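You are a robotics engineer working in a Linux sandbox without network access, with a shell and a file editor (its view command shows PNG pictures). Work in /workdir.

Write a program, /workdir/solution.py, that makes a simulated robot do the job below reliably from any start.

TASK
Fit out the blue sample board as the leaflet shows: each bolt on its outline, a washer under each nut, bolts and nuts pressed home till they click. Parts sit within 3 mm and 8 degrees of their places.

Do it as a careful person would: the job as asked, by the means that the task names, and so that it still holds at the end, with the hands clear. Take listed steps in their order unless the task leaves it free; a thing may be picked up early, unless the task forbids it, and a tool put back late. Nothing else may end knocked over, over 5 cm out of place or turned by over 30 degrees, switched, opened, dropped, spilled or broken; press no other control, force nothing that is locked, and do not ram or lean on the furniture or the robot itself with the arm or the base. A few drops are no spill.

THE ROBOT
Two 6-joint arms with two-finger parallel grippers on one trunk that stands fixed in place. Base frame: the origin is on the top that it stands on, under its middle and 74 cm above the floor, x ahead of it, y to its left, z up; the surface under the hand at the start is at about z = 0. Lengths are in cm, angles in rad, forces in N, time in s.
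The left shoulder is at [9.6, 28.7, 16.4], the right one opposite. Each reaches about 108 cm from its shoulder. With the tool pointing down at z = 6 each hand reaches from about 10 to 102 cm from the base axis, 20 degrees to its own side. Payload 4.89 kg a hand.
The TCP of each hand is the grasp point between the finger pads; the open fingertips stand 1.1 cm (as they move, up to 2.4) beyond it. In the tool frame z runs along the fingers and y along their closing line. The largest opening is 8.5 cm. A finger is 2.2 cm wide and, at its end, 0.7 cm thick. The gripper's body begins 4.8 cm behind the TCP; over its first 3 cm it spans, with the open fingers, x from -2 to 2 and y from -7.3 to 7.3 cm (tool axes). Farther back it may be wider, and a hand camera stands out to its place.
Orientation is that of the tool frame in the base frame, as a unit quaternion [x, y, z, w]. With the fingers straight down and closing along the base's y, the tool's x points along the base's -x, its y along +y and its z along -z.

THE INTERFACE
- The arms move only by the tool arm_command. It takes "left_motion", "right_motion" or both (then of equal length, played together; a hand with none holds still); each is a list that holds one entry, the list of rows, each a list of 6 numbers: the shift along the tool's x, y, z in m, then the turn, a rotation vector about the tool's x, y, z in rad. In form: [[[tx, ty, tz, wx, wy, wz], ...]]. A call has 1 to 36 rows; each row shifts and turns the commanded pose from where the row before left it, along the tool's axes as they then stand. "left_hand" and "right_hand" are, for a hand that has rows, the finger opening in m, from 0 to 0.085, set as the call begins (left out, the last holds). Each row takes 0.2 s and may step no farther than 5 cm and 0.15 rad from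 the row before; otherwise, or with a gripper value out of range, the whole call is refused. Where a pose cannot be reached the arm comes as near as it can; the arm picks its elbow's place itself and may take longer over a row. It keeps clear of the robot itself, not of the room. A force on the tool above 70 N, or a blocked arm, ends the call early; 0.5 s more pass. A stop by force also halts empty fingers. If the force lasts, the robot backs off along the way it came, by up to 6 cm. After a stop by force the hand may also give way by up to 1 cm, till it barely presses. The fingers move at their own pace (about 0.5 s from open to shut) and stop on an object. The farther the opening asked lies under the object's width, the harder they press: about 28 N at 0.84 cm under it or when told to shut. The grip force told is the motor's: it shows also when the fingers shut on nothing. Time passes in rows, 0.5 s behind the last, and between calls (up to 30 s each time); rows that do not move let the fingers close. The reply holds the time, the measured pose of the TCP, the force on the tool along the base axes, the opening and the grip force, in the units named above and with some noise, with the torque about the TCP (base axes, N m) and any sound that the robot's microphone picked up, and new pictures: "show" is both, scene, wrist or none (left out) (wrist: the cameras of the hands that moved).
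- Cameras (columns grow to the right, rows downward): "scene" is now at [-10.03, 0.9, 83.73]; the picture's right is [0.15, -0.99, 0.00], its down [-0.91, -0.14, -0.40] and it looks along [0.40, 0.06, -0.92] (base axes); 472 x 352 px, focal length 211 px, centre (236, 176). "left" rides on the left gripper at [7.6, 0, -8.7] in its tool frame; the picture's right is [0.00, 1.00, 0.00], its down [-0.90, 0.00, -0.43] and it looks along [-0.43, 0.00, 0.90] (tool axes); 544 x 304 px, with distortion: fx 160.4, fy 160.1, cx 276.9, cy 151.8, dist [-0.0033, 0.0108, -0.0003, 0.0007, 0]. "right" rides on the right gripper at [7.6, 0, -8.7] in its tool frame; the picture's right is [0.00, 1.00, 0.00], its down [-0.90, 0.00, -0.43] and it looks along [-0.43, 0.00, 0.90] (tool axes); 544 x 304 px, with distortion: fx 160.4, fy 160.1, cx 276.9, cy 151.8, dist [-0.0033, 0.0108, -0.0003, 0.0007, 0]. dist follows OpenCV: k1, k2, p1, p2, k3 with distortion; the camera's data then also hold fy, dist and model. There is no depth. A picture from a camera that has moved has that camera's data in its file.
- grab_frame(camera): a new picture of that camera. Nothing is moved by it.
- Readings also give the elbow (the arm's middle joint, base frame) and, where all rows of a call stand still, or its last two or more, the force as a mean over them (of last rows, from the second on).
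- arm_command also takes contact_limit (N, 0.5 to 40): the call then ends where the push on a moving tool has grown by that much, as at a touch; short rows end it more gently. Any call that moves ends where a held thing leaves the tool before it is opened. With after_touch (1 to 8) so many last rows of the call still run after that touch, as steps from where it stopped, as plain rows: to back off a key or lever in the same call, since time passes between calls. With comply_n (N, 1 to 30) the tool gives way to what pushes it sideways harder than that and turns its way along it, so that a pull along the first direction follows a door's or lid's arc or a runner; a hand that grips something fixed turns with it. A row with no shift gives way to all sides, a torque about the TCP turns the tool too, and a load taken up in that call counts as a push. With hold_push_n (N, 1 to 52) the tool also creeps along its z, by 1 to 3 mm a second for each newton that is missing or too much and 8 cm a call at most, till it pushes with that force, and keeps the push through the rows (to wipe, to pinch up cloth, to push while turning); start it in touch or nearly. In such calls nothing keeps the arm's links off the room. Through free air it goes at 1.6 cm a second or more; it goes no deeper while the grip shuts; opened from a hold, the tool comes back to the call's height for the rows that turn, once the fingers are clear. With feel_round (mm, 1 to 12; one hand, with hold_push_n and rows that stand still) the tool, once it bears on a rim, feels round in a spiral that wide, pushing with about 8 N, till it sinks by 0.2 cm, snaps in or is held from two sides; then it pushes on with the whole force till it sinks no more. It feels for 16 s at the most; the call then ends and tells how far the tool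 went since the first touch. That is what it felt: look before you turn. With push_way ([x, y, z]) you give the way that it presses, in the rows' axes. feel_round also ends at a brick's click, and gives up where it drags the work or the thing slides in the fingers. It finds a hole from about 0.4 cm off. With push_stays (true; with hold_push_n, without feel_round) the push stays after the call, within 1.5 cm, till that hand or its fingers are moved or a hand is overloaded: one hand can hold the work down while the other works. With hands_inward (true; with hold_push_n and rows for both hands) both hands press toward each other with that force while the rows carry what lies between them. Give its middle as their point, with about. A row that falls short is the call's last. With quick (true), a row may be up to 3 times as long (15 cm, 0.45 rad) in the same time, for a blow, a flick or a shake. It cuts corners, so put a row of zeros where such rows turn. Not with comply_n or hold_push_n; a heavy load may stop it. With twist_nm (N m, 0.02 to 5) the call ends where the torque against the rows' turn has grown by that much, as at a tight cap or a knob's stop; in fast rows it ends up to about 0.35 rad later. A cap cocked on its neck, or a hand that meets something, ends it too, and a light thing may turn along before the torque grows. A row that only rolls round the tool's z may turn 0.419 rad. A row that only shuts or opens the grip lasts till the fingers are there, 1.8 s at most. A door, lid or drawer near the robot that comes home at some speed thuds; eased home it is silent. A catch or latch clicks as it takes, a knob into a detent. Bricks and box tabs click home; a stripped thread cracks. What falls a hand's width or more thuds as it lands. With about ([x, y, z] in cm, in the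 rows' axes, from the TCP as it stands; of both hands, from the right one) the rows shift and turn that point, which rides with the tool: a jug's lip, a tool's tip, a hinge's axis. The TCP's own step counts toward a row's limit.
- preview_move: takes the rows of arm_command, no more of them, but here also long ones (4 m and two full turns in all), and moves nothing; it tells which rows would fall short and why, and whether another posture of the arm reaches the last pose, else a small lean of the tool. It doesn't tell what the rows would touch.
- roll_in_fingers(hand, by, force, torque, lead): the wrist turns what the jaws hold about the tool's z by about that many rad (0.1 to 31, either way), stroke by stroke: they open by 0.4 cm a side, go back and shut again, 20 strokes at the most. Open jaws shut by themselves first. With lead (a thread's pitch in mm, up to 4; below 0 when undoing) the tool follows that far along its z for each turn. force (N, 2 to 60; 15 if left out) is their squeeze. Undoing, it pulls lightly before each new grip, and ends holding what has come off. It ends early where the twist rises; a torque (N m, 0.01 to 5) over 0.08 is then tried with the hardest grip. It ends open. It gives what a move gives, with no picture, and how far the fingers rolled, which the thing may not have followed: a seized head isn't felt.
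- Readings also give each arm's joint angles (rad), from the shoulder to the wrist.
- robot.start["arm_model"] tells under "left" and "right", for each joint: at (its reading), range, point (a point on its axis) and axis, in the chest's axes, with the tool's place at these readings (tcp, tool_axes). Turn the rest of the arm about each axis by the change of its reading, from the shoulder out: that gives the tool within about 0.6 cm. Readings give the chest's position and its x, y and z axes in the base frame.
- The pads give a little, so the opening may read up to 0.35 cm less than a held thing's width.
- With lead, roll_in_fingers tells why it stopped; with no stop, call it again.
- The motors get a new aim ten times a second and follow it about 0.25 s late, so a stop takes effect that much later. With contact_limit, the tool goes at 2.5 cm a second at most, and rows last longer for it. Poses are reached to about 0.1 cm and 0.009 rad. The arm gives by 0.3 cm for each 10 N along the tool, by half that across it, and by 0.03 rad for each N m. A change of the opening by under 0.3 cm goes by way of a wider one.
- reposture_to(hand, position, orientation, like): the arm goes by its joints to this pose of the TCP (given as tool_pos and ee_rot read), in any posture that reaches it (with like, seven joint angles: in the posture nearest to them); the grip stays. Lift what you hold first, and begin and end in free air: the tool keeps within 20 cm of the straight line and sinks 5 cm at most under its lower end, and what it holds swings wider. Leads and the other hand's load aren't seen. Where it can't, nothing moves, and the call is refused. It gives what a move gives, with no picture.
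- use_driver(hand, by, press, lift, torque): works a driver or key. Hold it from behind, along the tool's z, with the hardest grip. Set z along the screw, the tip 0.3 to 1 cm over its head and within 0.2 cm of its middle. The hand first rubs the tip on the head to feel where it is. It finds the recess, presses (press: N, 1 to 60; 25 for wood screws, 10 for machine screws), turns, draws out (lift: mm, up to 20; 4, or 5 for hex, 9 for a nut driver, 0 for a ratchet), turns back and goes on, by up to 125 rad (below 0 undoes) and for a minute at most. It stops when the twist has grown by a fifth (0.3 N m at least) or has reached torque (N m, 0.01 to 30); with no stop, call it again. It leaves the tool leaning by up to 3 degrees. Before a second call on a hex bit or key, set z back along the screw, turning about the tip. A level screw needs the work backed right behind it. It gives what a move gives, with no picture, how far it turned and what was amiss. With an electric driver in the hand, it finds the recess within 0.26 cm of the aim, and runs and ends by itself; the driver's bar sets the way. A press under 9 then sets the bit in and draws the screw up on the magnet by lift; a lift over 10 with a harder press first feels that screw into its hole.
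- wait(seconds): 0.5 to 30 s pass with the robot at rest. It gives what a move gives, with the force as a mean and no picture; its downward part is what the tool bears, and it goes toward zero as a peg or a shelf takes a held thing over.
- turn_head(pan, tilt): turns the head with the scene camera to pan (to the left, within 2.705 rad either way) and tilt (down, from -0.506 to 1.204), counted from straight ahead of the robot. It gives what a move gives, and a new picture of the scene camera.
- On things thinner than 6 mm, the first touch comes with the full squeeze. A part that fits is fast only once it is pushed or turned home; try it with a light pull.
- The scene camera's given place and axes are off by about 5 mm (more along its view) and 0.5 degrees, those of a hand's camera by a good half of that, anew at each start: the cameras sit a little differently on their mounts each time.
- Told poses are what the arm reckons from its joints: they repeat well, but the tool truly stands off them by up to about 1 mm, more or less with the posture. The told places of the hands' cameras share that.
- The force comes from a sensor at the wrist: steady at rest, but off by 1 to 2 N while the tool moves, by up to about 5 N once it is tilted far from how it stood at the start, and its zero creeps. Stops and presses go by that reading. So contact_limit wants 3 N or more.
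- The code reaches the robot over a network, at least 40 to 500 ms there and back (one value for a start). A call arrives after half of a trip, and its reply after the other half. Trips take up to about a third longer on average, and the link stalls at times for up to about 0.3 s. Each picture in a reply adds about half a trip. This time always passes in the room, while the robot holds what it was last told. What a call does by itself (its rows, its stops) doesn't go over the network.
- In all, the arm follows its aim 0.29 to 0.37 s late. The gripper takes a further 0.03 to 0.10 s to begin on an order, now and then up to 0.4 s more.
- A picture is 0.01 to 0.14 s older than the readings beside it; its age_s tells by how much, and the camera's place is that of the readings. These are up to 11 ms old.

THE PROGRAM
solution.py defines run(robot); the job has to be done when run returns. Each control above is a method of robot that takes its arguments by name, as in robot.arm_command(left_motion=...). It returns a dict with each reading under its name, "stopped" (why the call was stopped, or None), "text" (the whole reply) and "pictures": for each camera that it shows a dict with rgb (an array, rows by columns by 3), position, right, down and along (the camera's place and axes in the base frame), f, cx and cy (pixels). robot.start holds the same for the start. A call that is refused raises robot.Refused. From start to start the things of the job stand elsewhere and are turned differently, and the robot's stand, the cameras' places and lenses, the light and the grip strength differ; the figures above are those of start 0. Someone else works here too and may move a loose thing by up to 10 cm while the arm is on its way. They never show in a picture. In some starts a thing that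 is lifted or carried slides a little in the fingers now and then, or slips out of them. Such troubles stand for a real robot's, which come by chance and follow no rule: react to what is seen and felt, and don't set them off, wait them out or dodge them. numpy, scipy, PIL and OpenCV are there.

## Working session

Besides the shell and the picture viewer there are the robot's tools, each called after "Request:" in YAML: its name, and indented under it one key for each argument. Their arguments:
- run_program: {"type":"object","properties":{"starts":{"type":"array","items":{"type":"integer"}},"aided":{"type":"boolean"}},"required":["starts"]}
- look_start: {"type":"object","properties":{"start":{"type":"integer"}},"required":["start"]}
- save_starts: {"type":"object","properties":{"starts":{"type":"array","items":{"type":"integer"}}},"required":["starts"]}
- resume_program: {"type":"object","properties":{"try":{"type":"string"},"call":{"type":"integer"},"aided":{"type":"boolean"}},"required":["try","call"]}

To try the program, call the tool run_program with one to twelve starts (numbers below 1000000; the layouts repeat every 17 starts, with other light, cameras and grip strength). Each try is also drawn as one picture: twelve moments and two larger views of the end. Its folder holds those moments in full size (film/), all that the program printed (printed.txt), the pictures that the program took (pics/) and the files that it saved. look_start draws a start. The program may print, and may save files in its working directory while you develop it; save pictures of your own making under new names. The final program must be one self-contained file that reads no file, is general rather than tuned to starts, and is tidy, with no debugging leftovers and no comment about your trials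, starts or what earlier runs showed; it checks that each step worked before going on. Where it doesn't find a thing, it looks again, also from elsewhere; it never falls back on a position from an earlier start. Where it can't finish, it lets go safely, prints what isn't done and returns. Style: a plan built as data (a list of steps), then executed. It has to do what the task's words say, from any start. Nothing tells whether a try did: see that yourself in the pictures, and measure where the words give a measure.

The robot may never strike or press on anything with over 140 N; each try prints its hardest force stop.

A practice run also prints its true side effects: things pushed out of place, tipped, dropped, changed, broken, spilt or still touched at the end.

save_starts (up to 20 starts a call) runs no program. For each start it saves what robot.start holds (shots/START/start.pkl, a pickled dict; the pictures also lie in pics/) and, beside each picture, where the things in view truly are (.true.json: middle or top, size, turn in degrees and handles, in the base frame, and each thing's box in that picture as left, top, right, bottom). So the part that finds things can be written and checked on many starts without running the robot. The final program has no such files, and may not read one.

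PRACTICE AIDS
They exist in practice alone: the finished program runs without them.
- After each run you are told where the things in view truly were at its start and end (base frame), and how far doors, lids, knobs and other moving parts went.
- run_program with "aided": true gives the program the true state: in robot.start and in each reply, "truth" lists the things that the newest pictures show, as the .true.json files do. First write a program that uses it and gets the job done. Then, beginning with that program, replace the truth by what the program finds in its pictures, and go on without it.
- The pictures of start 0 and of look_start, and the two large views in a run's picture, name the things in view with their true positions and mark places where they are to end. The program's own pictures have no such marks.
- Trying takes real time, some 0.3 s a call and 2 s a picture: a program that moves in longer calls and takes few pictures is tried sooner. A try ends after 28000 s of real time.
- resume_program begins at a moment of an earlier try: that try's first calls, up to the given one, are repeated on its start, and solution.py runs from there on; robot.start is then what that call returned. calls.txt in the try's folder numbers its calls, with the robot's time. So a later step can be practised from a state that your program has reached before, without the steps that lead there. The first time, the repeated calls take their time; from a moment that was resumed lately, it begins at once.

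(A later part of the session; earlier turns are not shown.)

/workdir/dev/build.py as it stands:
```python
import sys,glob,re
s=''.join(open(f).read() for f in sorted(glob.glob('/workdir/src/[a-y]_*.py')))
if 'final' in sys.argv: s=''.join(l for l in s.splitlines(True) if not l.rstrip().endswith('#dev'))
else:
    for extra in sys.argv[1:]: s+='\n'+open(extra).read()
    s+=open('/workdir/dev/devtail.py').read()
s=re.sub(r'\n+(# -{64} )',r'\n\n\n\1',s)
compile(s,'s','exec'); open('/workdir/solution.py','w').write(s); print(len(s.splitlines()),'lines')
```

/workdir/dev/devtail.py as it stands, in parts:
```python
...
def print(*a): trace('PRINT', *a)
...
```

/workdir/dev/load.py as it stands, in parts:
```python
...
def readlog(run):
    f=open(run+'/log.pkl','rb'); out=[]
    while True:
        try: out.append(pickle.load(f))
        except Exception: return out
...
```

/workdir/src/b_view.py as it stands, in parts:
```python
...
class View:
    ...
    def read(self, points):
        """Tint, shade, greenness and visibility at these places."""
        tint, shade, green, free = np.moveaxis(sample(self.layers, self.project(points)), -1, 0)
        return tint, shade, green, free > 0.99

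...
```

```bash
cd /workdir && python3 dev/build.py final && cat src/b_view.py src/d_parts.py src/f_grasp.py
```

```text
1344 lines
# ---------------------------------------------------------------- pictures

CAMERA_IN_TOOL = np.array([7.62, 0.0, -8.68])


def ramp(value, low, high):
    return np.clip((value - low) / (high - low), 0, 1)


def sample(image, pixels):
    """Bilinear samples of an image; zero outside it."""
    flat = pixels.reshape(-1, 2).astype(np.float32)
    padded = np.zeros((len(flat) // 512 + 1, 512, 2), np.float32)
    padded.reshape(-1, 2)[:len(flat)] = flat
    values = cv2.remap(image, padded, None, cv2.INTER_LINEAR)
    return values.reshape(-1, *image.shape[2:])[:len(flat)].reshape(pixels.shape[:-1] + image.shape[2:])


class View:
    """A picture with its camera's place. Its layers are tint (log of blue over red) and shade (log of
    brightness), both counted from the table's own, greenness, and whether the hand leaves the pixel free."""

    def __init__(self, picture, tool=None, opening=None, mount=np.zeros(6)):
        self.rgb = cv2.GaussianBlur(np.asarray(picture["rgb"], np.float32), (0, 0), 0.6)
        self.focal = np.array([picture["f"], picture.get("fy", picture["f"])])
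        self.centre = np.array([picture["cx"], picture["cy"]])
        self.distortion = picture.get("dist", np.zeros(5))
        told = np.array([picture["right"], picture["down"], picture["along"]]).T
        self.told_axes = Rotation.from_matrix(told).as_matrix()
        self.told_origin = np.array(picture["position"]) if tool is None else tool[0] + tool[1] @ CAMERA_IN_TOOL
        self.tool = tool
        self.set_mount(mount)
        self.layers = self._layers(self._free_pixels(opening, 3 if mount.any() else 13))

    def set_mount(self, mount):
        """Correct the camera's told place by a shift and a turn in its own axes."""
        self.origin = self.told_origin + self.told_axes @ mount[:3]
        self.axes = self.told_axes @ rotation(mount[3:])

    def project(self, points):
        local = (np.asarray(points) - self.origin) @ self.axes
        depth = np.maximum(local[..., 2], 0.2)
        x, y = local[..., 0] / depth, local[..., 1] / depth
        k1, k2, p1, p2, k3 = self.distortion
        xc, yc = np.clip(x, -2.5, 2.5), np.clip(y, -2.5, 2.5)
        r2 = xc * xc + yc * yc
        gain = 1 + r2 * (k1 + r2 * (k2 + r2 * k3))
        return self.centre + self.focal * np.stack([x * gain + 2 * p1 * xc * yc + p2 * (r2 + 2 * xc * xc),
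                                                    y * gain + 2 * p2 * xc * yc + p1 * (r2 + 2 * yc * yc)], -1)

    def read(self, points):
        """Tint, shade, greenness and visibility at these places."""
        tint, shade, green, free = np.moveaxis(sample(self.layers, self.project(points)), -1, 0)
        return tint, shade, green, free > 0.99

    def detail(self, points):
        """Weight of this view for these places: grows with the pixels it has for a level square cm."""
        offset = self.origin - points
        return (offset[..., 2] / norm(offset) ** 3 * 400) ** 2

    def shows_ground(self, points, on_board):
        """Whether the bare board, or else the bare table, shows at these places."""
        tint, shade, _, seen = self.read(points)
        return seen & (tint > 0.9 if on_board else (np.abs(tint) < 0.12) & (shade > -0.9))

    def erase(self, points):
        """Paint table over a thing that has been taken away."""
        mask = np.zeros(self.rgb.shape[:2], np.uint8)
        self._fill(mask, points, 1)
        self.layers[cv2.dilate(mask, None) > 0, :3] = 0

    def _fill(self, mask, points, value):
        cv2.fillConvexPoly(mask, cv2.convexHull(np.round(self.project(points)).astype(np.int32)), value)

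    def _free_pixels(self, opening, margin):
        free = np.ones(self.rgb.shape[:2], np.uint8)
        if self.tool is not None:
            for piece in hand_pieces(opening):
                self._fill(free, placed(self.tool, piece), 0)
        return cv2.erode(free, np.ones((margin, margin), np.uint8))

    def _layers(self, free):
        red, green, blue = np.log(np.moveaxis(self.rgb, -1, 0) + 8)
        layers = np.dstack([blue - red, np.log(self.rgb.mean(-1) + 8), green - (red + blue) / 2, free])
        layers = layers.astype(np.float32)
        pixels = self.project(grid(np.arange(-4, 56, 0.7), np.arange(-46, 70, 0.7), [0]))
        top = sample(layers, pixels)
        clipped = sample(self.rgb, pixels)[:, 0] > 245
        glaring = (clipped * top[:, 3]).sum() > 0.1 * top[:, 3].sum()
        usable = (top[:, 3] > 0.99) & (top[:, 0] > -0.6) & (top[:, 0] < -0.04)
        top = top[usable & ~clipped if (usable & ~clipped).sum() > 100 else usable]
        if len(top):
            counts, edges = np.histogram(top[:, 0], np.arange(-0.62, 0, 0.02))
            commonest = edges[np.convolve(counts, [1, 2, 3, 2, 1], "same").argmax()] + 0.01
            layers[..., :3] -= np.median(top[np.abs(top[:, 0] - commonest) < 0.06, :3], 0)
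        if glaring:
            layers[..., 0] *= 1 - ramp(self.rgb[..., 0], 240, 251) * (1 - 0.6 * ramp(blue - red, -0.03, 0))
        # Broad glare is the table's; narrow white highlights are steel.
        narrow = cv2.morphologyEx(layers[..., 1], cv2.MORPH_TOPHAT, np.ones((17, 17), np.uint8))
        highlight = ramp(narrow, 0.15, 0.4) * ramp(self.rgb.min(-1), 190, 225)
        layers[..., 0] += highlight * np.maximum(0.33 - layers[..., 0], 0)
        return layers


# ---------------------------------------------------------------- finding the parts

EDGE_PIXELS = {"bolt": 1.7, "washer": 1.0, "nut": 1.4}
SPREADS = {"bolt": (0.3, 0.3, 0.35, 0.06, 0.1), "washer": (0.25, 0.25, 0.15, 0, 0), "nut": (0.2, 0.2, 0, 0.3, 0)}


@lru_cache(None)
def outline(part):
    """Points on the rim of the part's upper side, their outward normals, and their weights in each stretch of
    the rim. The lower side and upright faces are left out: they mirror whatever the part lies on."""
    size = part.size
    if part.kind == "bolt":
        shank, head, end = size.thread / 2, 0.53 * size.flats, size.length / 2
        rows = []
        for side in (-1, 1):
            rims = [(x, 0.9 * shank, 0.3, 0, side > 0) for x in np.linspace(size.head + 0.6 - end, end - 0.4, 7)]
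            rims += [(0.03 - end, 0.9 * head, angle, -1, 2) for angle in (1.05, 1.25, 1.45)]
            rims += [(end - 0.08, 0.75 * shank, angle, 1, 3) for angle in (1.0, 1.4)]
            rims += [(size.head * k - end, head, 0.2, 0, 4) for k in (0.3, 0.7)]
            rims += [(size.head * k - end, head, angle, 2 * k - 1, 4) for k in (0, 1) for angle in (0.5, 0.7)]
            rows += [(x, side * radius * np.cos(angle), radius * np.sin(angle), axial, side * (axial == 0), 0, stretch)
                     for x, radius, angle, axial, stretch in rims]
        points, normals, stretch = np.split(np.array(rows), [3, 6], 1)
    else:
        rim, hole = circle(30), circle(12)
        radius = np.full((len(rim), 1), part.width / 2)
        if part.kind == "nut":
            radius[:, 0] /= np.cos(np.arange(len(rim)) % 5 * np.pi / 15 - np.pi / 6)
        chamfered = rim * radius - 0.58 * (radius - part.width / 2) * UP
        points = np.vstack([chamfered, hole * 0.5 * size.thread]) + part.height / 2 * UP
        normals, stretch = np.vstack([rim, -hole]), np.minimum(np.arange(42) // 10, 3)[:, None]
    member = stretch == np.unique(stretch)
    return points, normals, member / member.sum(0)


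def footprint(part, points):
    """How far these places, in the part's axes, lie outside its shadow."""
    size, x, y = part.size, points[..., 0], np.abs(points[..., 1])
    if part.kind != "bolt":
        return np.hypot(x, y) - part.width * (0.53 if part.kind == "nut" else 0.5)
    head = np.maximum(np.abs(x + (size.length - size.head) / 2) - size.head / 2, y - 0.53 * size.flats)
    return np.minimum(head, np.maximum(np.abs(x) - size.length / 2, y - size.thread / 2))


def steel(tint, shade, green):
    return ramp(tint, 0.04, 0.32) * ramp(tint, 0.9, 0.65) * ramp(shade, -1.2, -0.55) * ramp(green, 0.17, 0.1)


def outline_score(part, frames, view):
    """From 0 to 1 for each stretch of the outline, how well the view shows steel inside it and none outside."""
    points, normals, stretches = outline(part)
    pixels = view.project(placed(frames, points))
    outward = view.project(placed(frames, points + 0.05 * normals)) - pixels
    outward *= EDGE_PIXELS[part.kind] / (norm(outward)[..., None] + 1e-9)
    inner, outer = (np.moveaxis(sample(view.layers, pixels + side * outward), -1, 0) for side in (-1, 1))
    seen = inner[3] + outer[3] > 1.98
    if part.kind != "bolt":
        alike = steel(*outer[:3]) * np.exp(np.minimum(outer[1] - inner[1], 0) / 0.5)
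        return np.where(seen, steel(*inner[:3]) * (1 - alike), 0.3) @ stretches
    # The flanks of a bolt's head mirror the ground, so any edge counts there; its back has to be steel all along.
    edge = np.tanh(np.hypot(4 * (inner[0] - outer[0]), 1.5 * (inner[1] - outer[1])))
    score = np.where(stretches[:, 4] > 0, edge, steel(*inner[:3]) * (1 - steel(outer[0], 0, outer[2])))
    *colour, back_seen = view.read(placed(frames, spine(part)))
    back = np.where(back_seen, ramp(steel(*colour), 0.1, 0.6), 0.85).mean(-1, keepdims=True)
    return np.concatenate([np.where(seen, score, 0.3) @ stretches, back ** 4], -1)


def spine(part):
    size = part.size
    return grid(np.linspace(size.head + 0.3, size.length - 0.4, 12) - size.length / 2,
                [-0.15 * size.thread, 0.15 * size.thread], [0.4 * size.thread])


def sunk(part, poses):
    """How far these poses would put the part into the table."""
    if part.kind != "bolt":
        return np.maximum(part.height / 2 - poses[..., 2], 0)
    rise = (part.size.length / 2 - 0.3) * np.sin(poses[..., 4])
    return np.maximum(np.maximum(part.size.flats / 2 - 0.8 * rise, part.width / 2 + rise) - poses[..., 2], 0)


def fit_part(part, pose, views, spread):
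    """Settle a rough pose in the views that show it best; gives the score and the pose."""
    points = placed(frame_of(pose), outline(part)[0])
    weights = np.array([np.sqrt(view.detail(pose[:3])) * ramp(view.read(points)[3].mean(), 0.6, 1) for view in views])
    chosen = [k for k in np.argsort(-weights)[:3] if weights[k] > 0.1 * weights.max()]
    if not chosen:
        return 0.0, pose

    def score(poses):
        stretches = sum(weights[k] * outline_score(part, frame_of(poses), views[k]) for k in chosen)
        return np.exp(np.log(stretches / weights[chosen].sum() + 0.05).mean(-1)) - 0.4 * sunk(part, poses)

    pose = climb(score, pose, spread)
    return float(score(pose)), pose


def steel_map(views, xs, ys, z):
    """A plan of where the views show steel at this height."""
    points = grid(xs, ys, [z])
    total, weights = 0.0, 1e-5
    for view in views:
        tint, shade, green, seen = view.read(points)
        weight = seen * view.detail(points)
        total, weights = total + weight * steel(tint, shade, green), weights + weight
    return (total / weights).reshape(len(xs), len(ys)).astype(np.float32)


def likely_poses(part, views, area, supports, allowed, count):
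    """Rough poses where the plan of steel looks most like the part, lying at one of these support heights."""
    step = 0.25
    reach = np.ceil((part.size.length if part.kind == "bolt" else part.width) / 2 + 1.2)
    xs, ys = (np.arange(low - reach, high + reach, step) for low, high in area)
    span = np.arange(-reach, reach + 0.01, step)
    found = []
    for support in supports:
        z = support + part.lying_z
        plan = steel_map(views, xs, ys, z + part.height * 0.35)
        yaws = np.radians(np.arange(0, 360, 7.5)) if part.kind == "bolt" else [0.0]
        scores = []
        for yaw in yaws:
            local = grid(span, span, [0]) @ turned(yaw)
            outside = footprint(part, local)
            body = (outside < -0.05) & (part.kind == "bolt" or norm(local) > 0.45 * part.size.thread)
            border = (outside > 0.15) & (outside < 0.8)
            pattern = (body / body.sum() - border / border.sum()).reshape(len(span), -1)
            scores.append(cv2.matchTemplate(plan, pattern.astype(np.float32), cv2.TM_CCORR))
        best = np.max(scores, 0)
        for i, j in np.argwhere((best > 0.15) & (best == cv2.dilate(best, np.ones((7, 7))))):
            pose = np.array([xs[i] + reach, ys[j] + reach, z, yaws[np.argmax([s[i, j] for s in scores])], 0.0])
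            if allowed(pose):
                found.append((best[i, j], pose))
    return [pose for _, pose in sorted(found, key=lambda entry: -entry[0])[:count]]


def thread_at_tip(part, pose, views):
    """From -1 to 1, whether the tip of a bolt in this pose looks darker and bluer than its neck, as a thread does."""
    contrasts = []
    for view in views:
        tint, shade, _, seen = view.read(placed(frame_of(pose), spine(part)))
        threaded = 6 * tint - shade
        contrasts.append((threaded[-8:].mean() - threaded[:8].mean(), seen.all() * view.detail(pose[:3])))
    contrast, weight = np.transpose(contrasts)
    return np.tanh(4 * contrast @ weight / (weight.sum() + 1e-6))


def settle(part, pose, views):
    """The best fit near a rough pose, trying a bolt both ways round; gives the score and the pose."""
    def refine(start):
        spread = np.array(SPREADS[part.kind])
        score, rough = fit_part(part, start, views, spread)
        return fit_part(part, rough, views, 0.4 * spread) if score > 0.35 else (score, rough)

    if part.kind != "bolt":
        return refine(pose)
    return max(refine(pose), refine(pose * (1, 1, 1, 1, -1) + (0, 0, 0, np.pi, 0)),
               key=lambda fit: fit[0] + 0.04 * thread_at_tip(part, fit[1], views))


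def find_leaflet(view):
    """The pose (x, y, yaw) of the front edge of the leaflet, a bright sheet that leans back."""
    slope = np.array([LEAFLET_LEAN, 0, LEAFLET_HEIGHT])
    across, up = np.array([0, LEAFLET_HALF_WIDTH, 0]), slope / norm(slope)
    edges = [(k * across + end * slope, (2 * end - 1) * up) for end in (0, 1) for k in np.linspace(-0.9, 0.9, 9)]
    edges += [(k * slope + side * across, (0, side, 0)) for side in (-1, 1) for k in np.linspace(0.05, 0.95, 8)]
    points, normals = np.moveaxis(np.array(edges, float), 1, 0)

    def score(poses):
        frames = poses * (1, 1, 0), turned(poses[:, 2])
        inner, outer = (view.read(placed(frames, points + side * 0.8 * normals))[1] for side in (-1, 1))
        return (np.tanh((inner - outer) / 0.2) * ramp(inner, -0.3, 0.05)).mean(1)

    poses = grid(np.arange(30, 66), np.arange(-30, 35), np.arange(-0.28, 0.29, 0.07))
    return climb(score, poses[score(poses).argmax()], (0.5, 0.5, 0.03))


# ---------------------------------------------------------------- choosing a grasp

# hold is the part's frame in the tool's axes; slack is how far short of its frame the grasp still holds.
Grasp = namedtuple("Grasp", "frame opening hold slack cost")
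CAMERA_BODY = grid([5, 10], [-2.5, 2.5], [-12, -7])
LEANS = (0, 0.2, -0.2, 0.4, -0.4, 0.6, -0.6)
WASHER_FALL = 0.5


def clear_of_leaflet(frame, opening, leaflet):
    """Whether the hand keeps off the leaflet and whatever stands behind it."""
    points = placed(frame, np.vstack(hand_pieces(opening) + [CAMERA_BODY]))
    depth, across, z = ((points - at_height(leaflet, 0)) @ turned(leaflet[2])).T
    over_face = (z * LEAFLET_LEAN - depth * LEAFLET_HEIGHT) / np.hypot(LEAFLET_LEAN, LEAFLET_HEIGHT)
    gaps = np.minimum(np.maximum(over_face, np.abs(across) - LEAFLET_HALF_WIDTH), LEAFLET_DEPTH - depth)
    return bool(np.all(gaps > np.minimum(0.4 * z - 0.8, 1.2)))


def crowding(frame, opening, views, on_board):
    """The share of the room that the fingers need through which no view shows bare ground."""
    y, z = opening / 2, fingertip(opening)
    points = placed(frame, np.array([(x, side * (y + out), z - up) for x in (-1.2, 0, 1.2) for side in (-1, 1)
                                     for out, up in ((0.2, 0.2), (0.9, 0.2), (1.5, 1.8), (3.0, 4.5))]))
    return 1 - np.any([view.shows_ground(points, on_board) for view in views], 0).mean()


def hold_at(along, beyond, turn, lean):
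    """The frame, in the tool's axes, of a part whose point along its x lies so far beyond the TCP."""
    axes = pointing_down(turn, lean).T
    return beyond * UP - along * axes[:, 0], axes


def grasps(part, pose, floor):
    """Ways to take the part: as deep in the fingers as the floor under it, and later the board, allow."""
    size, (centre, axes) = part.size, frame_of(pose)
    rolls, shifts = (0,), (0,)
    if part.kind == "bolt":
        turns, deepest, least = (0, np.pi), min(part.seat[2] - 0.3, 1.1), 0.25
        # The shank's middle is free in the rest, and somewhat more of it between the board's clips.
        rolls, shifts = (0, 0.25, -0.25), (0, size.head + 2.5 - size.length / 2, 0.3 * size.length - 1.55)
    elif part.kind == "washer":
        turns, deepest, least = np.arange(12) * np.pi / 6, part.height / 2 + WASHER_FALL, -0.05
    else:
        turns, deepest, least = np.arange(6) * np.pi / 3, 0.4 * part.height - 0.1, -0.05
    for turn, lean, roll, along, margin in product(turns, LEANS, rolls, shifts, (1.1, 0.5)):
        opening = part.width + margin
        tool = axes @ rotation([roll, 0, 0]) @ pointing_down(turn, lean)
        corner = 1.1 * abs(tool[2, 0]) + (opening / 2 + 0.7) * abs(tool[2, 1])
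        depth = min((centre[2] - floor - 0.1 - corner) / -tool[2, 2], (deepest - 1.1 * abs(np.sin(lean))) / np.cos(lean))
        slack = depth + 0.5 * abs(lean) - least
        if slack >= 0 and tool[2, 2] < -0.7:
            beyond = fingertip(part.width) - depth
            position = centre + along * axes[:, 0] - beyond * tool[:, 2]
            hold = hold_at(along, beyond, turn if part.kind == "bolt" else 0, lean)
            cost = 5 * abs(lean) + 5 * abs(roll) + (2 if centre[2] > part.lying_z + 1 else 0.3) * (along != 0) - 0.6 * margin
            yield Grasp((position, tool), opening, hold, slack, cost)


def touches(part):
    """Holds in which the fingertips rest on top of the part."""
    return [hold_at(0, fingertip(0) + part.height / 2 / np.cos(lean) + 1.1 * abs(np.tan(lean)), turn, lean)
            for lean in LEANS[:5] for turn in (0, np.pi)]


def seat_turns(part):
    """The turns about the upright in which the part may be set; at 0 and pi the fingers keep farthest off the bolts."""
    return (0,) if part.kind == "bolt" else np.arange(6) * np.pi / 3


def seat_frame(part, board, hold, turn):
    """Where the tool is when the part that it holds sits in its place."""
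    axes = turned(board[3] + np.pi / 2 + turn) @ hold[1].T
    return from_board(board, part.seat) - axes @ hold[0], axes
```

```bash
cd /workdir && cat src/e_arm.py src/c_board.py
```

```text
# ---------------------------------------------------------------- moving an arm

WIDE_OPEN = 8.5
LIFT_Z, TRAVEL_Z, SURVEY_Z, PARK_Z = 8.0, 11.5, 16.0, 42.0
ARM_OFFSET = 13.33
EASY_REACH = (23.0, 84.0)
STIFFNESS = np.array([67.0, 67.0, 33.0])


class Setback(Exception):
    """A step did not work, and is to be begun again."""


class Link:
    """The robot, with an ear on every reply: it counts the parts that click home, less those that pop out again."""

    def __init__(self, robot):
        self.robot = robot
        self.clicks = 0

    def call(self, control, **arguments):
        try:
            reply = getattr(self.robot, control)(**arguments)
        except self.robot.Refused as refusal:
            raise Setback(f"the robot refused: {refusal}") from refusal
        heard = str(reply.get("heard", ""))
        self.clicks += heard.count("snap") + heard.count("click") - heard.count("pop")
        return reply


def lifted(frame):
    return raised(frame, max(LIFT_Z - frame[0][2], 0))


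def hover(frame):
    """The frame lifted off the table, then drawn back along the fingers to the height of travel."""
    position, axes = lifted(frame)
    return position + axes[:, 2] / axes[2, 2] * max(TRAVEL_Z - position[2], 0), axes


class Arm:
    def __init__(self, link, side):
        self.link, self.side = link, side
        self.sign = 1 if side == "left" else -1
        self.base = np.array([6.0, 42.0 * self.sign])
        self.mount = np.zeros(6)
        self.fence = np.inf
        self._note(link.robot.start)

    def _note(self, reply):
        self.position = np.array(reply[f"{self.side}_tool_pos"], float)
        self.axes = Rotation.from_quat(reply[f"{self.side}_ee_rot"]).as_matrix()
        self.force = np.array(reply[f"{self.side}_force"], float)
        self.opening = reply[f"{self.side}_opening"]

    @property
    def frame(self):
        return self.position, self.axes

    def polar(self, frame):
        """A frame as the arm's azimuth, reach and height, and the hand's spin, lean and roll."""
        offset = frame[0][:2] - self.base
        reach = np.sqrt(max(offset @ offset - ARM_OFFSET ** 2, 1.0))
        azimuth = wrap(np.arctan2(offset[1], offset[0]) + self.sign * np.arctan2(ARM_OFFSET, reach))
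        yaw = 2 * np.arctan2(*Rotation.from_matrix(frame[1] @ FINGERS_DOWN).as_quat()[2:])
        roll, lean, _ = turn_between(pointing_down(yaw), frame[1])
        return np.array([azimuth, reach, frame[0][2], wrap(yaw - azimuth), lean, roll])

    def from_polar(self, azimuth, reach, z, spin=0.0, lean=0.0, roll=0.0):
        position = at_height(self.base, z) + turned(azimuth) @ (reach, -self.sign * ARM_OFFSET, 0)
        return position, pointing_down(azimuth + spin, lean, roll)

    def over(self, point, z, spin=0.0):
        """An upright frame over this point, spun from the way that the arm reaches out."""
        position = at_height(point, z)
        return position, pointing_down(self.polar((position, FINGERS_DOWN))[0] + spin)

    def strain(self, point):
        """How awkward it is for this arm to work at this point of the table."""
        reach = self.polar(self.over(point, 0))[1]
        return abs(reach - np.clip(reach, *EASY_REACH)) + 0.02 * reach

    def freed(self, frame):
        """The nearest frame where the hand can turn freely: off the arm's base, the camera post and the fence."""
        azimuth, reach, *rest = self.polar(frame)
        position, axes = self.from_polar(azimuth, max(reach, 28), *rest)
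        position[0] = np.clip(position[0], 20 if abs(position[1]) < 28 else -np.inf, self.fence)
        return position, axes

    def swing(self, start, goal):
        """Frames on a way round the arm's own base, on which the wrist doesn't wind up."""
        first = self.polar(start)
        change = self.polar(goal) - first
        count = int(max(abs(change[0]) / 0.25, abs(change[3]) / 0.8)) + 1
        return [self.freed(self.from_polar(*(first + change * k / count))) for k in range(1, count)] + [goal]

    def route(self, goal):
        """Frames on a way up, across and down."""
        start, end = hover(self.frame), hover(goal)
        near = norm(start[0] - end[0]) < 14 and norm(turn_between(start[1], end[1])) < 0.5
        near &= abs(self.polar(start)[3] - self.polar(end)[3]) < np.pi
        across = [] if near else [self.freed(start), *self.swing(self.freed(start), self.freed(end))]
        return [lifted(self.frame), start, *across, end, lifted(goal), goal]

    def _rows(self, frames, step, turn):
        rows, (position, axes) = [], self.frame
        for target, target_axes in frames:
            shift, spin = target - position, turn_between(axes, target_axes)
            count = int(np.ceil(max(norm(shift) / step, norm(spin) / turn) - 1e-6))
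            for _ in range(count):
                rows.append(np.append(shift @ axes / count / 100, spin / count).tolist())
                axes = axes @ rotation(spin / count)
            position = target
        return rows

    def reaches(self, goal):
        """Whether the arm can take the route to this frame, with a little room to spare on the way down."""
        way = self.route(goal)
        way[-3:] = [(position + side, axes) for position, axes in way[-3:] for side in circle(4)]
        reply = self.link.call("preview_move", **{f"{self.side}_motion": [self._rows(way, 100, 2.0)[:36]]})
        return "would fall short" not in reply["text"]

    def move(self, *frames, opening=None, step=4.5, rest=0, **options):
        """Go through these frames, then rest for so many rows; gives the last reply."""
        rows = self._rows(frames, step, 0.145) + [[0.0] * 6] * rest or [[0.0] * 6]
        if opening is not None:
            options[f"{self.side}_hand"] = float(min(opening, WIDE_OPEN)) / 100
        while True:
            options[f"{self.side}_motion"], rows = [rows[:36]], rows[36:]
            reply = self.link.call("arm_command", **options)
            self._note(reply)
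            if reply["stopped"] or not rows:
                return reply

    def go(self, *frames, **options):
        """A move that has to arrive."""
        if self.move(*frames, **options)["stopped"]:
            raise Setback(f"the {self.side} arm was stopped")
        if norm(self.position - frames[-1][0]) > 0.8 or norm(turn_between(self.axes, frames[-1][1])) > 0.1:
            raise Setback(f"the {self.side} arm fell short")

    def travel(self, goal):
        """Take the route to this frame, feeling the way wherever the hand is low enough to meet things."""
        way = self.route(goal)
        first = 2 if self.position[2] < TRAVEL_Z - 0.5 else 0
        if first:
            self.go(*way[:first], contact_limit=12)
        if goal[0][2] < TRAVEL_Z - 0.5:
            self.go(*way[first:-2])
            self.go(*way[-2:], contact_limit=8)
        else:
            self.go(*way[first:])

    def shift(self, by, **options):
        return self.move((self.position + by, self.axes), **options)

    def lower(self, frame, limit=4):
        """Go gently toward this frame; tells whether something stopped the hand."""
        return bool(self.move(frame, step=0.2, contact_limit=limit)["stopped"])

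    def home_in(self, frame):
        for _ in range(3):
            self.go(frame, step=1.0, rest=1)
            if norm((self.position - frame[0])[:2]) < 0.04:
                break

    def grip(self, opening):
        self.move(opening=opening, rest=3)

    def look(self):
        picture = self.move(rest=1, show="wrist")["pictures"][self.side]
        return View(picture, self.frame, self.opening, self.mount)

    def back_off(self):
        """Get up and into the open as far as possible, whatever went wrong."""
        for onward in (lifted, hover, self.freed, hover):
            self.move(onward(self.frame), contact_limit=15)

    def unpark(self):
        self.go(*self.swing(self.frame, self._ready()))

    def park(self):
        """Swing round to the back, where the shoulder and the elbow leave the table to the other arm."""
        parked = self.from_polar(2.85 * self.sign, 44, PARK_Z)
        if self.position[2] < PARK_Z - 1:
            self.travel(self._ready())
        if norm(self.position - parked[0]) > 1:
            self.go(*self.swing(self.frame, parked))

    def _ready(self):
        return self.from_polar(0.0, 32, PARK_Z)
# ---------------------------------------------------------------- finding the board

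def printed_white(points):
    """Whether the board's face is white at these places: the discs and the outlines of the bolts."""
    white = np.zeros(points.shape[:-1], bool)
    for size, column in zip(SIZES, COLUMN_X):
        x, y = np.abs(points[..., 0] - column), points[..., 1] - HEAD_Y
        white |= np.hypot(x, points[..., 1] - PEG_Y) < size.washer / 2 + 0.23
        white |= (y > 0) & (y < size.length) & (x < np.where(y < size.head, size.flats / 2 + 0.13, size.thread / 2))
    return white


@lru_cache(None)
def printed_edges():
    """Points on the edges of the print, their normals toward the blue, and which lie on the border line."""
    points, normals = [], []

    def add(a, b, normal, step):
        for point in np.linspace(a, b, max(2, int(norm(np.subtract(b, a)) / step))):
            points.append([*point, 0.0])
            normals.append([*normal, 0.0])

    for size, x in zip(SIZES, COLUMN_X):
        rim = circle(int(size.washer * 12))
        points.extend((x, PEG_Y, 0) + rim * (size.washer / 2 + 0.227))
        normals.extend(rim)
        head, shank = size.flats / 2 + 0.13, size.thread / 2 + 0.028
        add((x - head + 0.3, HEAD_Y - 0.04), (x + head - 0.3, HEAD_Y - 0.04), (0, -1), 0.35)
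        for side in (-1, 1):
            add((x + side * head, HEAD_Y + 0.2), (x + side * head, HEAD_Y + size.head - 0.2), (side, 0), 0.25)
            add((x + side * shank, size.head), (x + side * shank, size.length - 3), (side, 0), 0.4)
    first_of_line, (x, y) = len(points), BORDER_LINE
    for side in (-1, 1):
        add((0.5 - x, side * y), (x - 0.5, side * y), (0, -side), 0.5)
        add((side * x, 0.5 - y), (side * x, y - 0.5), (-side, 0), 0.5)
    return np.array(points), np.array(normals), np.arange(len(points)) >= first_of_line


def match_print(view, board, reach):
    """Find the print's edges within reach pixels of where they are expected."""
    points, normals, on_line = printed_edges()
    pixels = view.project(from_board(board, points))
    along = view.project(from_board(board, points + 0.05 * np.cross(UP, normals))) - pixels
    outward = view.project(from_board(board, points + 0.05 * normals)) - pixels
    across = along[:, ::-1] * (1, -1) / (norm(along)[:, None] + 1e-9)
    scale = (across * outward).sum(1) / 0.05
    across *= np.sign(scale)[:, None]
    offsets = np.arange(-reach - 2.5, reach + 2.51, 0.25)
    line = pixels[:, None] + across[:, None] * offsets[:, None]
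    red, layers = sample(view.rgb, line)[..., 0], sample(view.layers, line)
    k = np.arange(10, len(offsets) - 10)
    response = np.where(on_line[:, None], red[:, k] - (red[:, k - 5] + red[:, k + 5]) / 2,
                        red[:, k - 3] - red[:, k + 3])
    plausible = (layers[:, k + 10, 0] > 0.7) & (response > 0.15 * red[:, k + 10])
    plausible &= on_line[:, None] | (red[:, k - 6] > 1.8 * red[:, k + 10])
    rows = np.arange(len(points))
    best = np.clip((response * plausible).argmax(1), 2, len(k) - 3)
    before, peak, after = (response[rows, best + step] for step in (-2, 0, 2))
    found = plausible[rows, best] & (peak >= np.maximum(before, after)) & (layers[..., 3].min(1) > 0.99)
    found &= np.abs(scale) > np.where(on_line, 5.5, 3.5)
    shift = offsets[k[best]] + 0.25 * (before - after) / np.minimum(before - 2 * peak + after, -1e-3)
    return points[found], (pixels + across * shift[:, None])[found], across[found]


def print_errors(view, board, match):
    points, pixels, across = match
    return ((view.project(from_board(board, points)) - pixels) * across).sum(1)


def softened(errors, scale):
    """Errors bent so that, squared, outliers weigh little."""
    return scale * np.sign(errors) * np.sqrt(np.log1p((errors / scale) ** 2))


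def track_board(view, board):
    """The board's exact pose from a hand camera, starting at a near guess; None if it isn't there."""
    for reach in (7, 4, 2, 2):
        match = match_print(view, board, reach)
        if len(match[0]) < 50:
            return None
        board = least_squares(lambda pose: np.append(softened(print_errors(view, pose, match), reach / 5),
                                                     15 * (pose[2] - BOARD_TOP)), board).x
    agreeing = np.abs(print_errors(view, board, match)) < 0.8
    face = grid(np.arange(-15.5, 16), np.arange(-7.5, 8), [0])
    tint, _, _, seen = view.read(from_board(board, face[~printed_white(face)]))
    trace('      board', np.round(board, 3), agreeing.sum(), round(agreeing.mean(), 2), round((tint[seen] > 0.7).mean(), 2))  #dev
    return board if agreeing.sum() > 60 and agreeing.mean() > 0.6 and (tint[seen] > 0.7).mean() > 0.55 else None


def spot_board(view):
    """The board's rough pose, from the pattern of blue and white in any picture; None if it shows none."""
    step = 0.5
    xs, ys, span = np.arange(-12, 78, step), np.arange(-62, 62, step), np.arange(-21, 21.1, step)
    tint, _, _, seen = view.read(grid(xs, ys, [BOARD_TOP]))
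    blue = ((2 * ramp(tint, 0.55, 0.95) - 1) * seen).reshape(len(xs), len(ys)).astype(np.float32)
    best, pose = 0.2, None
    for yaw in np.radians(np.arange(0, 360, 2.5)):
        local = grid(span, span, [0]) @ turned(yaw)
        outside = (np.abs(local[:, :2]) - BOARD_HALF).max(1)
        pattern = np.where(outside < 0, np.where(printed_white(local), -2.0, 1.0), -1.0 * (outside < 1.5))
        pattern = (pattern / np.abs(pattern).sum()).reshape(len(span), -1).astype(np.float32)
        _, score, _, (j, i) = cv2.minMaxLoc(cv2.matchTemplate(blue, pattern, cv2.TM_CCORR))
        if score > best:
            best, pose = score, np.array([xs[i] - span[0], ys[j] - span[0], BOARD_TOP, yaw])
    trace('      spot', round(best, 2), pose)  #dev
    return pose


def calibrate(views):
    """The camera's error on its mount and the board's pose, from views of the board with the hand turned
    different ways; None if they don't agree on one board."""
    guess = spot_board(views[-1])
    if guess is None:
        return None

    def board_of(state):
        for view in views:
            view.set_mount(state[:6])
        return np.insert(state[6:], 2, BOARD_TOP)

    def errors(state):
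        board = board_of(state)
        return [print_errors(view, board, match) for view, match in zip(views, matches)]

    state, stiffness = np.concatenate([np.zeros(6), guess[[0, 1, 3]]]), np.repeat([1.0, 50.0], 3)
    for reach in (10, 7, 4, 2, 2):
        matches = [match_print(view, board_of(state), reach) for view in views]
        if min(len(match[0]) for match in matches) < 60:
            return None
        state = least_squares(lambda s: np.append(softened(np.concatenate(errors(s)), reach / 5), s[:6] * stiffness),
                              state, x_scale="jac").x
    trace('      calib', np.round(state, 4), [(len(e), round(np.median(np.abs(e)), 2)) for e in errors(state)])  #dev
    if max(np.median(np.abs(error)) for error in errors(state)) > 0.5:
        return None
    return state[:6], board_of(state)
```

```bash
cd /workdir && cat dev/devtail.py dev/load.py dev/sum.py dev/x3.py dev/ed.py dev/show.sh dev/calls.py dev/pic.py; ls runs | tail -8; ls runs/014_start37
```

```text
# ---- dev logging
import pickle as _pk, builtins as _b, traceback as _tb
np.set_printoptions(suppress=True, linewidth=200, precision=2, legacy='1.25')
_out = None; _log = None; _TRUTH = {}; _N = [0, 0.0]
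_NAMES = ['ten', 'twelve', 'sixteen', 'twenty', 'twenty-four']
def trace(*a): _b.print(f'{_N[0]:4d}', *a, file=_out, flush=True)
def print(*a): trace('PRINT', *a)
def keep(tag, *a): _pk.dump((tag, [tuple(x) if isinstance(x, Part) else x for x in a]), _log); _log.flush()
def _true(part): return _TRUTH.get(f'size {_NAMES[part.column]} {part.kind}')
def truth_error(part, pose):
    t = _true(part)
    if not t: return ''
    per = {'bolt': 2 * np.pi, 'nut': np.pi / 3, 'washer': 1e-9}[part.kind]
    return f"TRUE err {(pose[:3] - t['centre']) @ turned(pose[3])} yaw {np.degrees(wrap(pose[3] - np.radians(t['yaw'] + 90), per)):.0f} tilt {t['tilt']}"
def truth_seat(part):
    t, b = _true(part), _TRUTH.get('blue sample board')
    if not t or not b: return ''
    return f"TRUE seat {to_board(np.array([*b['centre'][:2], BOARD_TOP, np.radians(b['yaw'])]), t['centre']) - part.seat} yaw {t['yaw'] - b['yaw']} tilt {t['tilt']}"
class _Enough(Exception): pass
_CAP = globals().get('_CAP', [1300])
class _Proxy:
    def __init__(s, robot): s._r = robot; s.start = robot.start; s.Refused = robot.Refused
    def __getattr__(s, name):
        def call(**kw):
            d = getattr(s._r, name)(**kw); _N[0] += 1
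            if _N[0] > _CAP[0]: raise _Enough
            for t in d.get('truth') or []: _TRUTH[t['name']] = t
            extra = [l[:150] for l in d['text'].split('\n') if not l.startswith(('left_', 'right_', 'chest', 'head ', 'time', 'left joints', 'right joints')) and 'changed by as much' not in l]
            if extra and (name != 'preview_move' or 'would fall' in d['text']): trace('         >', name[:7], extra)
            _pk.dump(('call', (_N[0], name, kw, dict(d))), _log); _log.flush()
            return d
        return call
_run = run
def run(robot):
    global _out, _log
    _out = open('out.txt', 'w'); _log = open('log.pkl', 'wb')
    try: _run(_Proxy(robot))
    except _Enough: trace('PRINT CAPPED')
    except Exception: trace(_tb.format_exc()); raise
import glob,pickle,sys,time,re
def trace(*a):
    if VERBOSE: print(*a)
VERBOSE=True
for f in sorted(glob.glob('/workdir/src/[a-y]_*.py')): exec(compile(open(f).read(),f,'exec'))
np.set_printoptions(suppress=True,linewidth=200,precision=3,legacy='1.25')
NAMES=['ten','twelve','sixteen','twenty','twenty-four']
def mkview(d,h=None,mount=np.zeros(6)):
    if h is None: h=[k for k in d['pictures'] if k!='scene'][0]
    if h=='scene': return View(d['pictures'][h])
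    return View(d['pictures'][h],(np.array(d[h+'_tool_pos']),Rotation.from_quat(d[h+'_ee_rot']).as_matrix()),d[h+'_opening'],mount)
def tname(p): return f'size {NAMES[p.column]} {p.kind}'
def keep(*a): pass
def readlog(run):
    f=open(run+'/log.pkl','rb'); out=[]
    while True:
        try: out.append(pickle.load(f))
        except Exception: return out
def events(run):
    """yield (tag,args,pics,truth,mounts,n): pics = list of (reply, side) so far"""
    pics=[]; T={}; M={'left':np.zeros(6),'right':np.zeros(6)}; n=0
    for tag,x in readlog(run):
        if tag=='call':
            n,d=x[0],x[3]
            for t in d.get('truth') or []: T[t['name']]=t
            for h in d.get('pictures',{}):
                if h!='scene': d['n']=n; pics.append((d,h))
        elif tag=='mount': M[x[0]]=x[1]
        else: yield tag,x,[(d,h,M[h]) for d,h in pics],dict(T),n
def tile(v,pts,size=200,pad=8,tint=False,text=''):
    px=v.project(pts); c=(px.max(0)+px.min(0))/2; r=np.ptp(px,axis=0).max()*.5+pad; k=size/2/r
    A=np.array([[-k,0,size/2+k*c[0]],[0,-k,size/2+k*c[1]]])
    im=cv2.warpAffine(v.rgb,A,(size,size),flags=cv2.INTER_CUBIC).clip(0,255).astype(np.uint8)[...,::-1].copy()
    if tint: im=cv2.applyColorMap(np.clip((cv2.warpAffine(v.layers,A,(size,size))[...,0]+.1)/.7*255,0,255).astype(np.uint8),cv2.COLORMAP_JET)
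    for q in -(px-c)*k+size/2: cv2.circle(im,tuple(q.round().astype(int)),1,(0,0,0) if tint else (0,0,255),-1)
    cv2.putText(im,text,(3,12),0,.45,(0,255,255),1)
    return im
def sheet(ims,cols):
    while len(ims)%cols: ims.append(ims[0]*0)
    cv2.imwrite('/workdir/v/a.png',np.vstack([np.hstack(ims[i:i+cols]) for i in range(0,len(ims),cols)]))
def truth_error(*a): return ''
import sys,glob,re,collections
import numpy as np
for run in sorted(glob.glob(f'/workdir/runs/{sys.argv[1]}'),key=lambda r:(r[14:17],int(r.split('start')[1]))):
    t=open(run+'/out.txt').read(); n=int(run.split('start')[1])
    P=collections.OrderedDict()
    for c,m in re.findall(r'(\d+) PRINT (.*)',t): P.setdefault(m.replace('fit the ',''),[]).append(c)
    E=[(p,np.array(v.split(),float),float(y),int(tl)) for p,v,y,tl in re.findall(r'END (M\d+ \w+) TRUE seat \[(.*?)\] yaw (\S+) tilt (\d+)',t)]
    worst=max(E,key=lambda e:np.linalg.norm(e[1])) if E else None
    print(run[14:],f'(L{n%17})',len(E),'parts; worst',worst and (worst[0],worst[1].tolist()),re.findall(r'clicks (.*)',t)[-1:], 'lost',re.findall(r'(\d+) +LOST (M\d+ \w)',t),'repress',t.count('repressed'), 'TRACEBACK' if 'Traceback' in t else '')
    for k,v in P.items():
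        if 'fitted out' not in k: print('     ',k,','.join(v[:8]))
# dev only: drop parts on purpose and photograph where they land
ATTEMPTS, PASSES = 2, 1
PLAN = [s for s in PLAN if s.action is not Job.count_clicks]
_place = Job.place; _rng = []
def _drop(self, part, hold):
    if not _rng: _rng.append(np.random.default_rng(int(self.board[0] * 1000)))
    r, arm = _rng[0], self.arm
    if r.random() < 0.35: return _place(self, part, hold)
    p = from_board(self.board, (r.uniform(-16, 16), r.uniform(-9, 9), 0)) if r.random() < 0.65 else arm.position + r.uniform(-6, 6, 3)
    arm.travel(arm.freed(arm.over(p, TRAVEL_Z, r.uniform(-1.5, 1.5))))
    arm.grip(WIDE_OPEN); arm.move(rest=5); self.carried = None; at = arm.position
    self.look_round(at); t = _true(part)
    keep('stray', part, at, len(self.surveys[-1]), self.board, [tuple(p) for p in self.fitted], self.leaflet)
    self.surveys.pop(); arm = self.arm
    trace('DROP', part, to_board(self.board, at)[:2], over_board(self.board, at), 'went', np.array(t['centre'][:2]) - at[:2], 'z', t['centre'][2], 'tilt', t['tilt'])
    position, axes = arm.freed(arm.over(t['centre'], TRAVEL_Z, r.uniform(-1, 1))); arm.grip(part.width + 1.7)
    views = list(self.look_from((position + axes @ a, axes) for a in ((-4, 6, 0), (-4, -6, 0))))
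    keep('close', part, np.array([*t['centre'], 0, 0]), len(views), self.board, [tuple(p) for p in self.fitted], self.leaflet)
Job.place = _drop
def _fit(self, part):
    if part not in self.fitted and part not in self.strays: self.place(part, self.pick(part))
PLAN = [s._replace(action=_fit) if s.action is Job.fit else s for s in PLAN]
def sub(name,*pairs):
    import glob
    p=glob.glob(f'/workdir/src/{name}_*.py')[0] if len(name)==1 else name; s=open(p).read()
    for a,b in zip(pairs[::2],pairs[1::2]):
        if isinstance(a,tuple):
            i=s.index(a[0]); j=s.index(a[1],i) if a[1] else len(s); s=s[:i]+b+s[j:]
        else:
            assert s.count(a)==1,(s.count(a),a); s=s.replace(a,b)
    open(p,'w').write(s)
#!/bin/bash
# run from to
awk -v a=$2 -v b=$3 '$1+0>=a && $1+0<=b' /workdir/runs/$1/out.txt | grep -v "> preview\|board \[" | sed 's/  */ /g; s/\[ /[/g; s/TRUE //' | cut -c1-${4:-150}
exec(open('/workdir/dev/load.py').read())
run=glob.glob(f'/workdir/runs/{sys.argv[1]}')[0]; L=readlog(run)
for rng in sys.argv[2:]:
  a,b=map(int,rng.split('-')); print('--')
  for tag,x in L:
    if tag=='call' and a<=x[0]<=b and x[1]!='preview_move':
        n,name,kw,d=x; h='left' if 'left_motion' in kw else 'right'; rows=np.array(kw.get(h+'_motion',[[[0]*6]])[0])
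        ex=[l[:90] for l in d['text'].split('\n') if l.startswith(('heard','stopped','the ')) or 'reach' in l]
        print(n,h[0],len(rows),np.round(rows.sum(0)[:3]*100,2),{k.replace(h+'_','')[:5]:(round(v,4) if isinstance(v,float) else v) for k,v in kw.items() if 'motion' not in k and v!='none' and k!='push_way'},'p',d[h+'_tool_pos'],'F',d[h+'_force'],'T',d[h+'_wrist_torque'],'o',d[h+'_opening'],d[h+'_grasp_force'],[e.replace('the force on the tool changed by as much as was asked','touch')[:60] for e in ex] or '')
exec(open('/workdir/dev/load.py').read())
ims=[]
for a in sys.argv[1:]:
    r,ns=a.split(':'); L=readlog(glob.glob('/workdir/runs/'+r)[0])
    C=[(x[0],x[3]) for t,x in L if t=='call' and x[3].get('pictures')]
    for n in map(int,ns.split(',')):
        k,d=[c for c in C if c[0]<=n][-1]; im=np.zeros((304,544,3),np.uint8); p=list(d['pictures'].values())[0]['rgb'][:304,:,::-1]; im[:,:p.shape[1]]=p
        cv2.putText(im,f'{r} {k}',(3,12),0,.45,(0,255,255),1); ims.append(im)
sheet(ims,2)
013_start4
013_start6
014_start35
014_start37
014_start39
014_start41
014_start42
014_start43
calls.txt
film
film.png
log.pkl
out.txt
pics
printed.txt
solution.py
```

```bash
cd /workdir && python3 dev/calls.py 014_start37 1-10; head -12 runs/014_start37/out.txt | cut -c1-250; python3 - <<'E'
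import pickle
exec(open('/workdir/dev/load.py').read())
L=readlog('/workdir/runs/014_start37')
for t,x in L[:8]:
    if t=='call': print(x[0], x[3]['right_joint angles'], x[3]['left_joint angles'])
E
```

```text
--
1 l 6 [ 18.49   3.4  -13.75] {} p [37.96, 28.7, 41.92] F [0.1, 0.3, 0.1] T [-0.05, 0.02, 0.03] o 8.53 0.1 
2 l 34 [-45.2  109.72  -0.1 ] {} p [-32.2, 67.61, 42.31] F [0.1, 1.1, 0.2] T [-0.16, 0.05, 0.02] o 8.53 0.1 
3 r 5 [ 15.25 -11.13 -10.4 ] {} p [37.96, -28.63, 41.99] F [-0.2, 0.1, 0.2] T [0.01, -0.03, -0.01] o 8.53 0.0 
4 r 34 [ -45.31 -109.8    -0.2 ] {} p [-32.0, -67.75, 42.68] F [-0.6, 0.2, 0.0] T [-0.02, -0.09, -0.01] o 8.53 0.1 
5 r 1 [0 0 0] {'pan': 0.0, 'tilt': 1.15} p [-32.0, -67.75, 42.68] F [-0.4, 0.3, 0.4] T [-0.03, -0.05, -0.01] o 8.53 0.1 
6 r 34 [ 54.23 105.05   0.67] {} p [37.91, -28.73, 41.86] F [-0.1, 0.0, 0.3] T [0.02, -0.02, -0.01] o 8.53 0.0 
8 r 13 [22.42 19.63 30.23] {} p [33.83, 8.22, 11.75] F [0.0, -0.1, 0.3] T [0.04, 0.02, -0.02] o 8.53 0.0 
9 r 1 [0. 0. 0.] {'show': 'wrist'} p [33.87, 8.2, 11.77] F [0.1, -0.2, 0.0] T [0.05, 0.01, -0.01] o 8.53 0.0 
   0 look over the table
   4 PRINT look over the table: the right arm fell short
   5       spot 0.77 [34.    3.    2.07  4.71]
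   5    leaflet [52.44  3.05  0.01] board [34.    3.    2.07  4.71]
   5 calibrate the right camera
  18       spot 0.55 [33.5   3.    2.07  4.71]
  18       calib [-0.35 -0.16  0.58 -0.    0.01 -0.   33.52  3.05  4.71] [(343, 0.11), (442, 0.1), (294, 0.11), (365, 0.11)]
  18 survey the right side
  31 calibrate the left camera
  46       spot 0.61 [33.5   2.5   2.07  4.71]
  46       calib [-0.01  0.27 -0.17 -0.    0.    0.   33.42  2.95  4.71] [(326, 0.13), (318, 0.13), (424, 0.13), (394, 0.17)]
  46 survey the left side
1 [0.222, 0.056, 0.0, 1.592, 1.649, 1.569, 0.223] [-0.005, -0.386, 0.0, 1.691, 1.307, 1.569, -0.003]
2 [0.222, 0.056, 0.0, 1.592, 1.649, 1.569, 0.223] [-2.85, -0.108, 0.0, 1.478, 1.375, 1.564, -0.005]
3 [-0.003, -0.387, 0.0, 1.689, 1.309, 1.566, -0.003] [-2.848, -0.108, 0.0, 1.48, 1.377, 1.567, -0.003]
4 [-2.845, -0.108, 0.0, 1.47, 1.368, 1.567, 0.0] [-2.847, -0.108, 0.0, 1.48, 1.377, 1.567, -0.003]
5 [-2.845, -0.108, 0.0, 1.47, 1.367, 1.567, 0.0] [-2.847, -0.108, 0.0, 1.48, 1.377, 1.567, -0.003]
6 [0.002, -0.386, 0.0, 1.691, 1.309, 1.578, 0.003] [-2.847, -0.108, 0.0, 1.48, 1.379, 1.567, -0.003]Traceback (most recent call last):
  File "<stdin>", line 5, in <module>
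KeyError: 'right_joint angles'
```

```bash
cd /workdir && dev/show.sh 014_start37 190 245 170; python3 dev/calls.py 014_start37 210-213 228-231
```

```text
 192 DROP M16 bolt [-9.88 -0.24] True went [1.48 0.71] z 5.0 tilt 39
 199 fit the M12 bolt
 199 candidate 0.73 rival 0.58 doubt 0.0 [29.88 21.42 0.82 6.21 0.06] err [-0. -0.28 0.02] yaw 2 tilt 30
 202 grasp left 0.88 [-0.27 28.67 2.56 0.2 0.06 0. ] 2.3 [0. 0. 1.75] 0
 208 candidate 0.81 rival 0.63 doubt 0.0 [29.8 21.58 0.85 6.2 0.04] err [-0.09 -0.12 0.05] yaw 1 tilt 30
 210 grasp left 1.01 [-0.27 28.1 2.55 0.19 0.04 -0. ] 1.7 [-0.38 0. 1.69] 0
 212 PRINT fit the M12 bolt: the left arm was stopped
 217 candidate 0.73 rival 0.58 doubt 0.0 [29.88 21.42 0.82 6.21 0.06] err [-0. -0.28 0.02] yaw 2 tilt 30
 220 grasp left 0.84 [-0.27 28.67 2.56 0.2 0.06 0. ] 2.3 [0. 0. 1.75] 0
 226 candidate 0.78 rival 0.61 doubt 0.0 [29.84 21.54 0.84 6.2 0.04] err [-0.05 -0.16 0.04] yaw 1 tilt 30
 228 grasp left 1.18 [-0.27 28.51 2.54 0.19 0.04 -0. ] 2.3 [0. 0. 1.7] 0
 230 PRINT fit the M12 bolt: the left arm was stopped
 235 fit the M10 bolt
 235 candidate 0.82 rival 0.67 doubt 0.0 [35.46 39.95 2.28 -0.01 -0.02] err [-0.54 -0.25 -0.02] yaw 1 tilt 11
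 238 grasp left 2.28 [0.4 26.32 3.78 -0.41 -0.02 -0. ] 1.5 [0. 0. 1.5] 0
 244 candidate 0.86 rival 0.64 doubt 0.0 [35.99 40.08 2.32 -0.04 0.01] err [-0.01 -0.12 0.02] yaw -1 tilt 11
--
211 l 3 [4.62 6.08 0.18] {} p [29.58, 21.5, 11.51] F [0.5, 0.1, -0.1] T [-0.03, 0.08, 0.02] o 2.91 0.0 
212 l 2 [-0.12  0.1   6.26] {'conta': 8} p [29.56, 21.65, 6.46] F [0.4, 0.4, 1.4] T [-0.13, 0.01, 0.03] o 2.91 0.3 ['stopped in row 2 (left hand): touch; the c']
213 l 3 [0. 0. 0.] {'hand': 0.0351} p [29.44, 21.64, 6.45] F [-0.1, 0.5, 0.5] T [-0.08, -0.01, 0.03] o 3.53 0.1 
--
229 l 3 [4.25 6.11 0.22] {} p [29.95, 21.4, 11.46] F [0.3, 0.1, 0.2] T [-0.02, 0.05, 0.03] o 2.91 0.0 
230 l 2 [-0.22  0.16  6.21] {'conta': 8} p [30.0, 21.63, 6.43] F [0.4, -0.2, 1.2] T [-0.01, 0.0, 0.04] o 2.91 0.4 ['stopped in row 2 (left hand): touch; the c']
231 l 3 [0. 0. 0.] {'hand': 0.0351} p [30.0, 21.63, 6.43] F [-0.1, -0.1, 0.2] T [-0.01, 0.0, 0.02] o 3.53 0.0 
```

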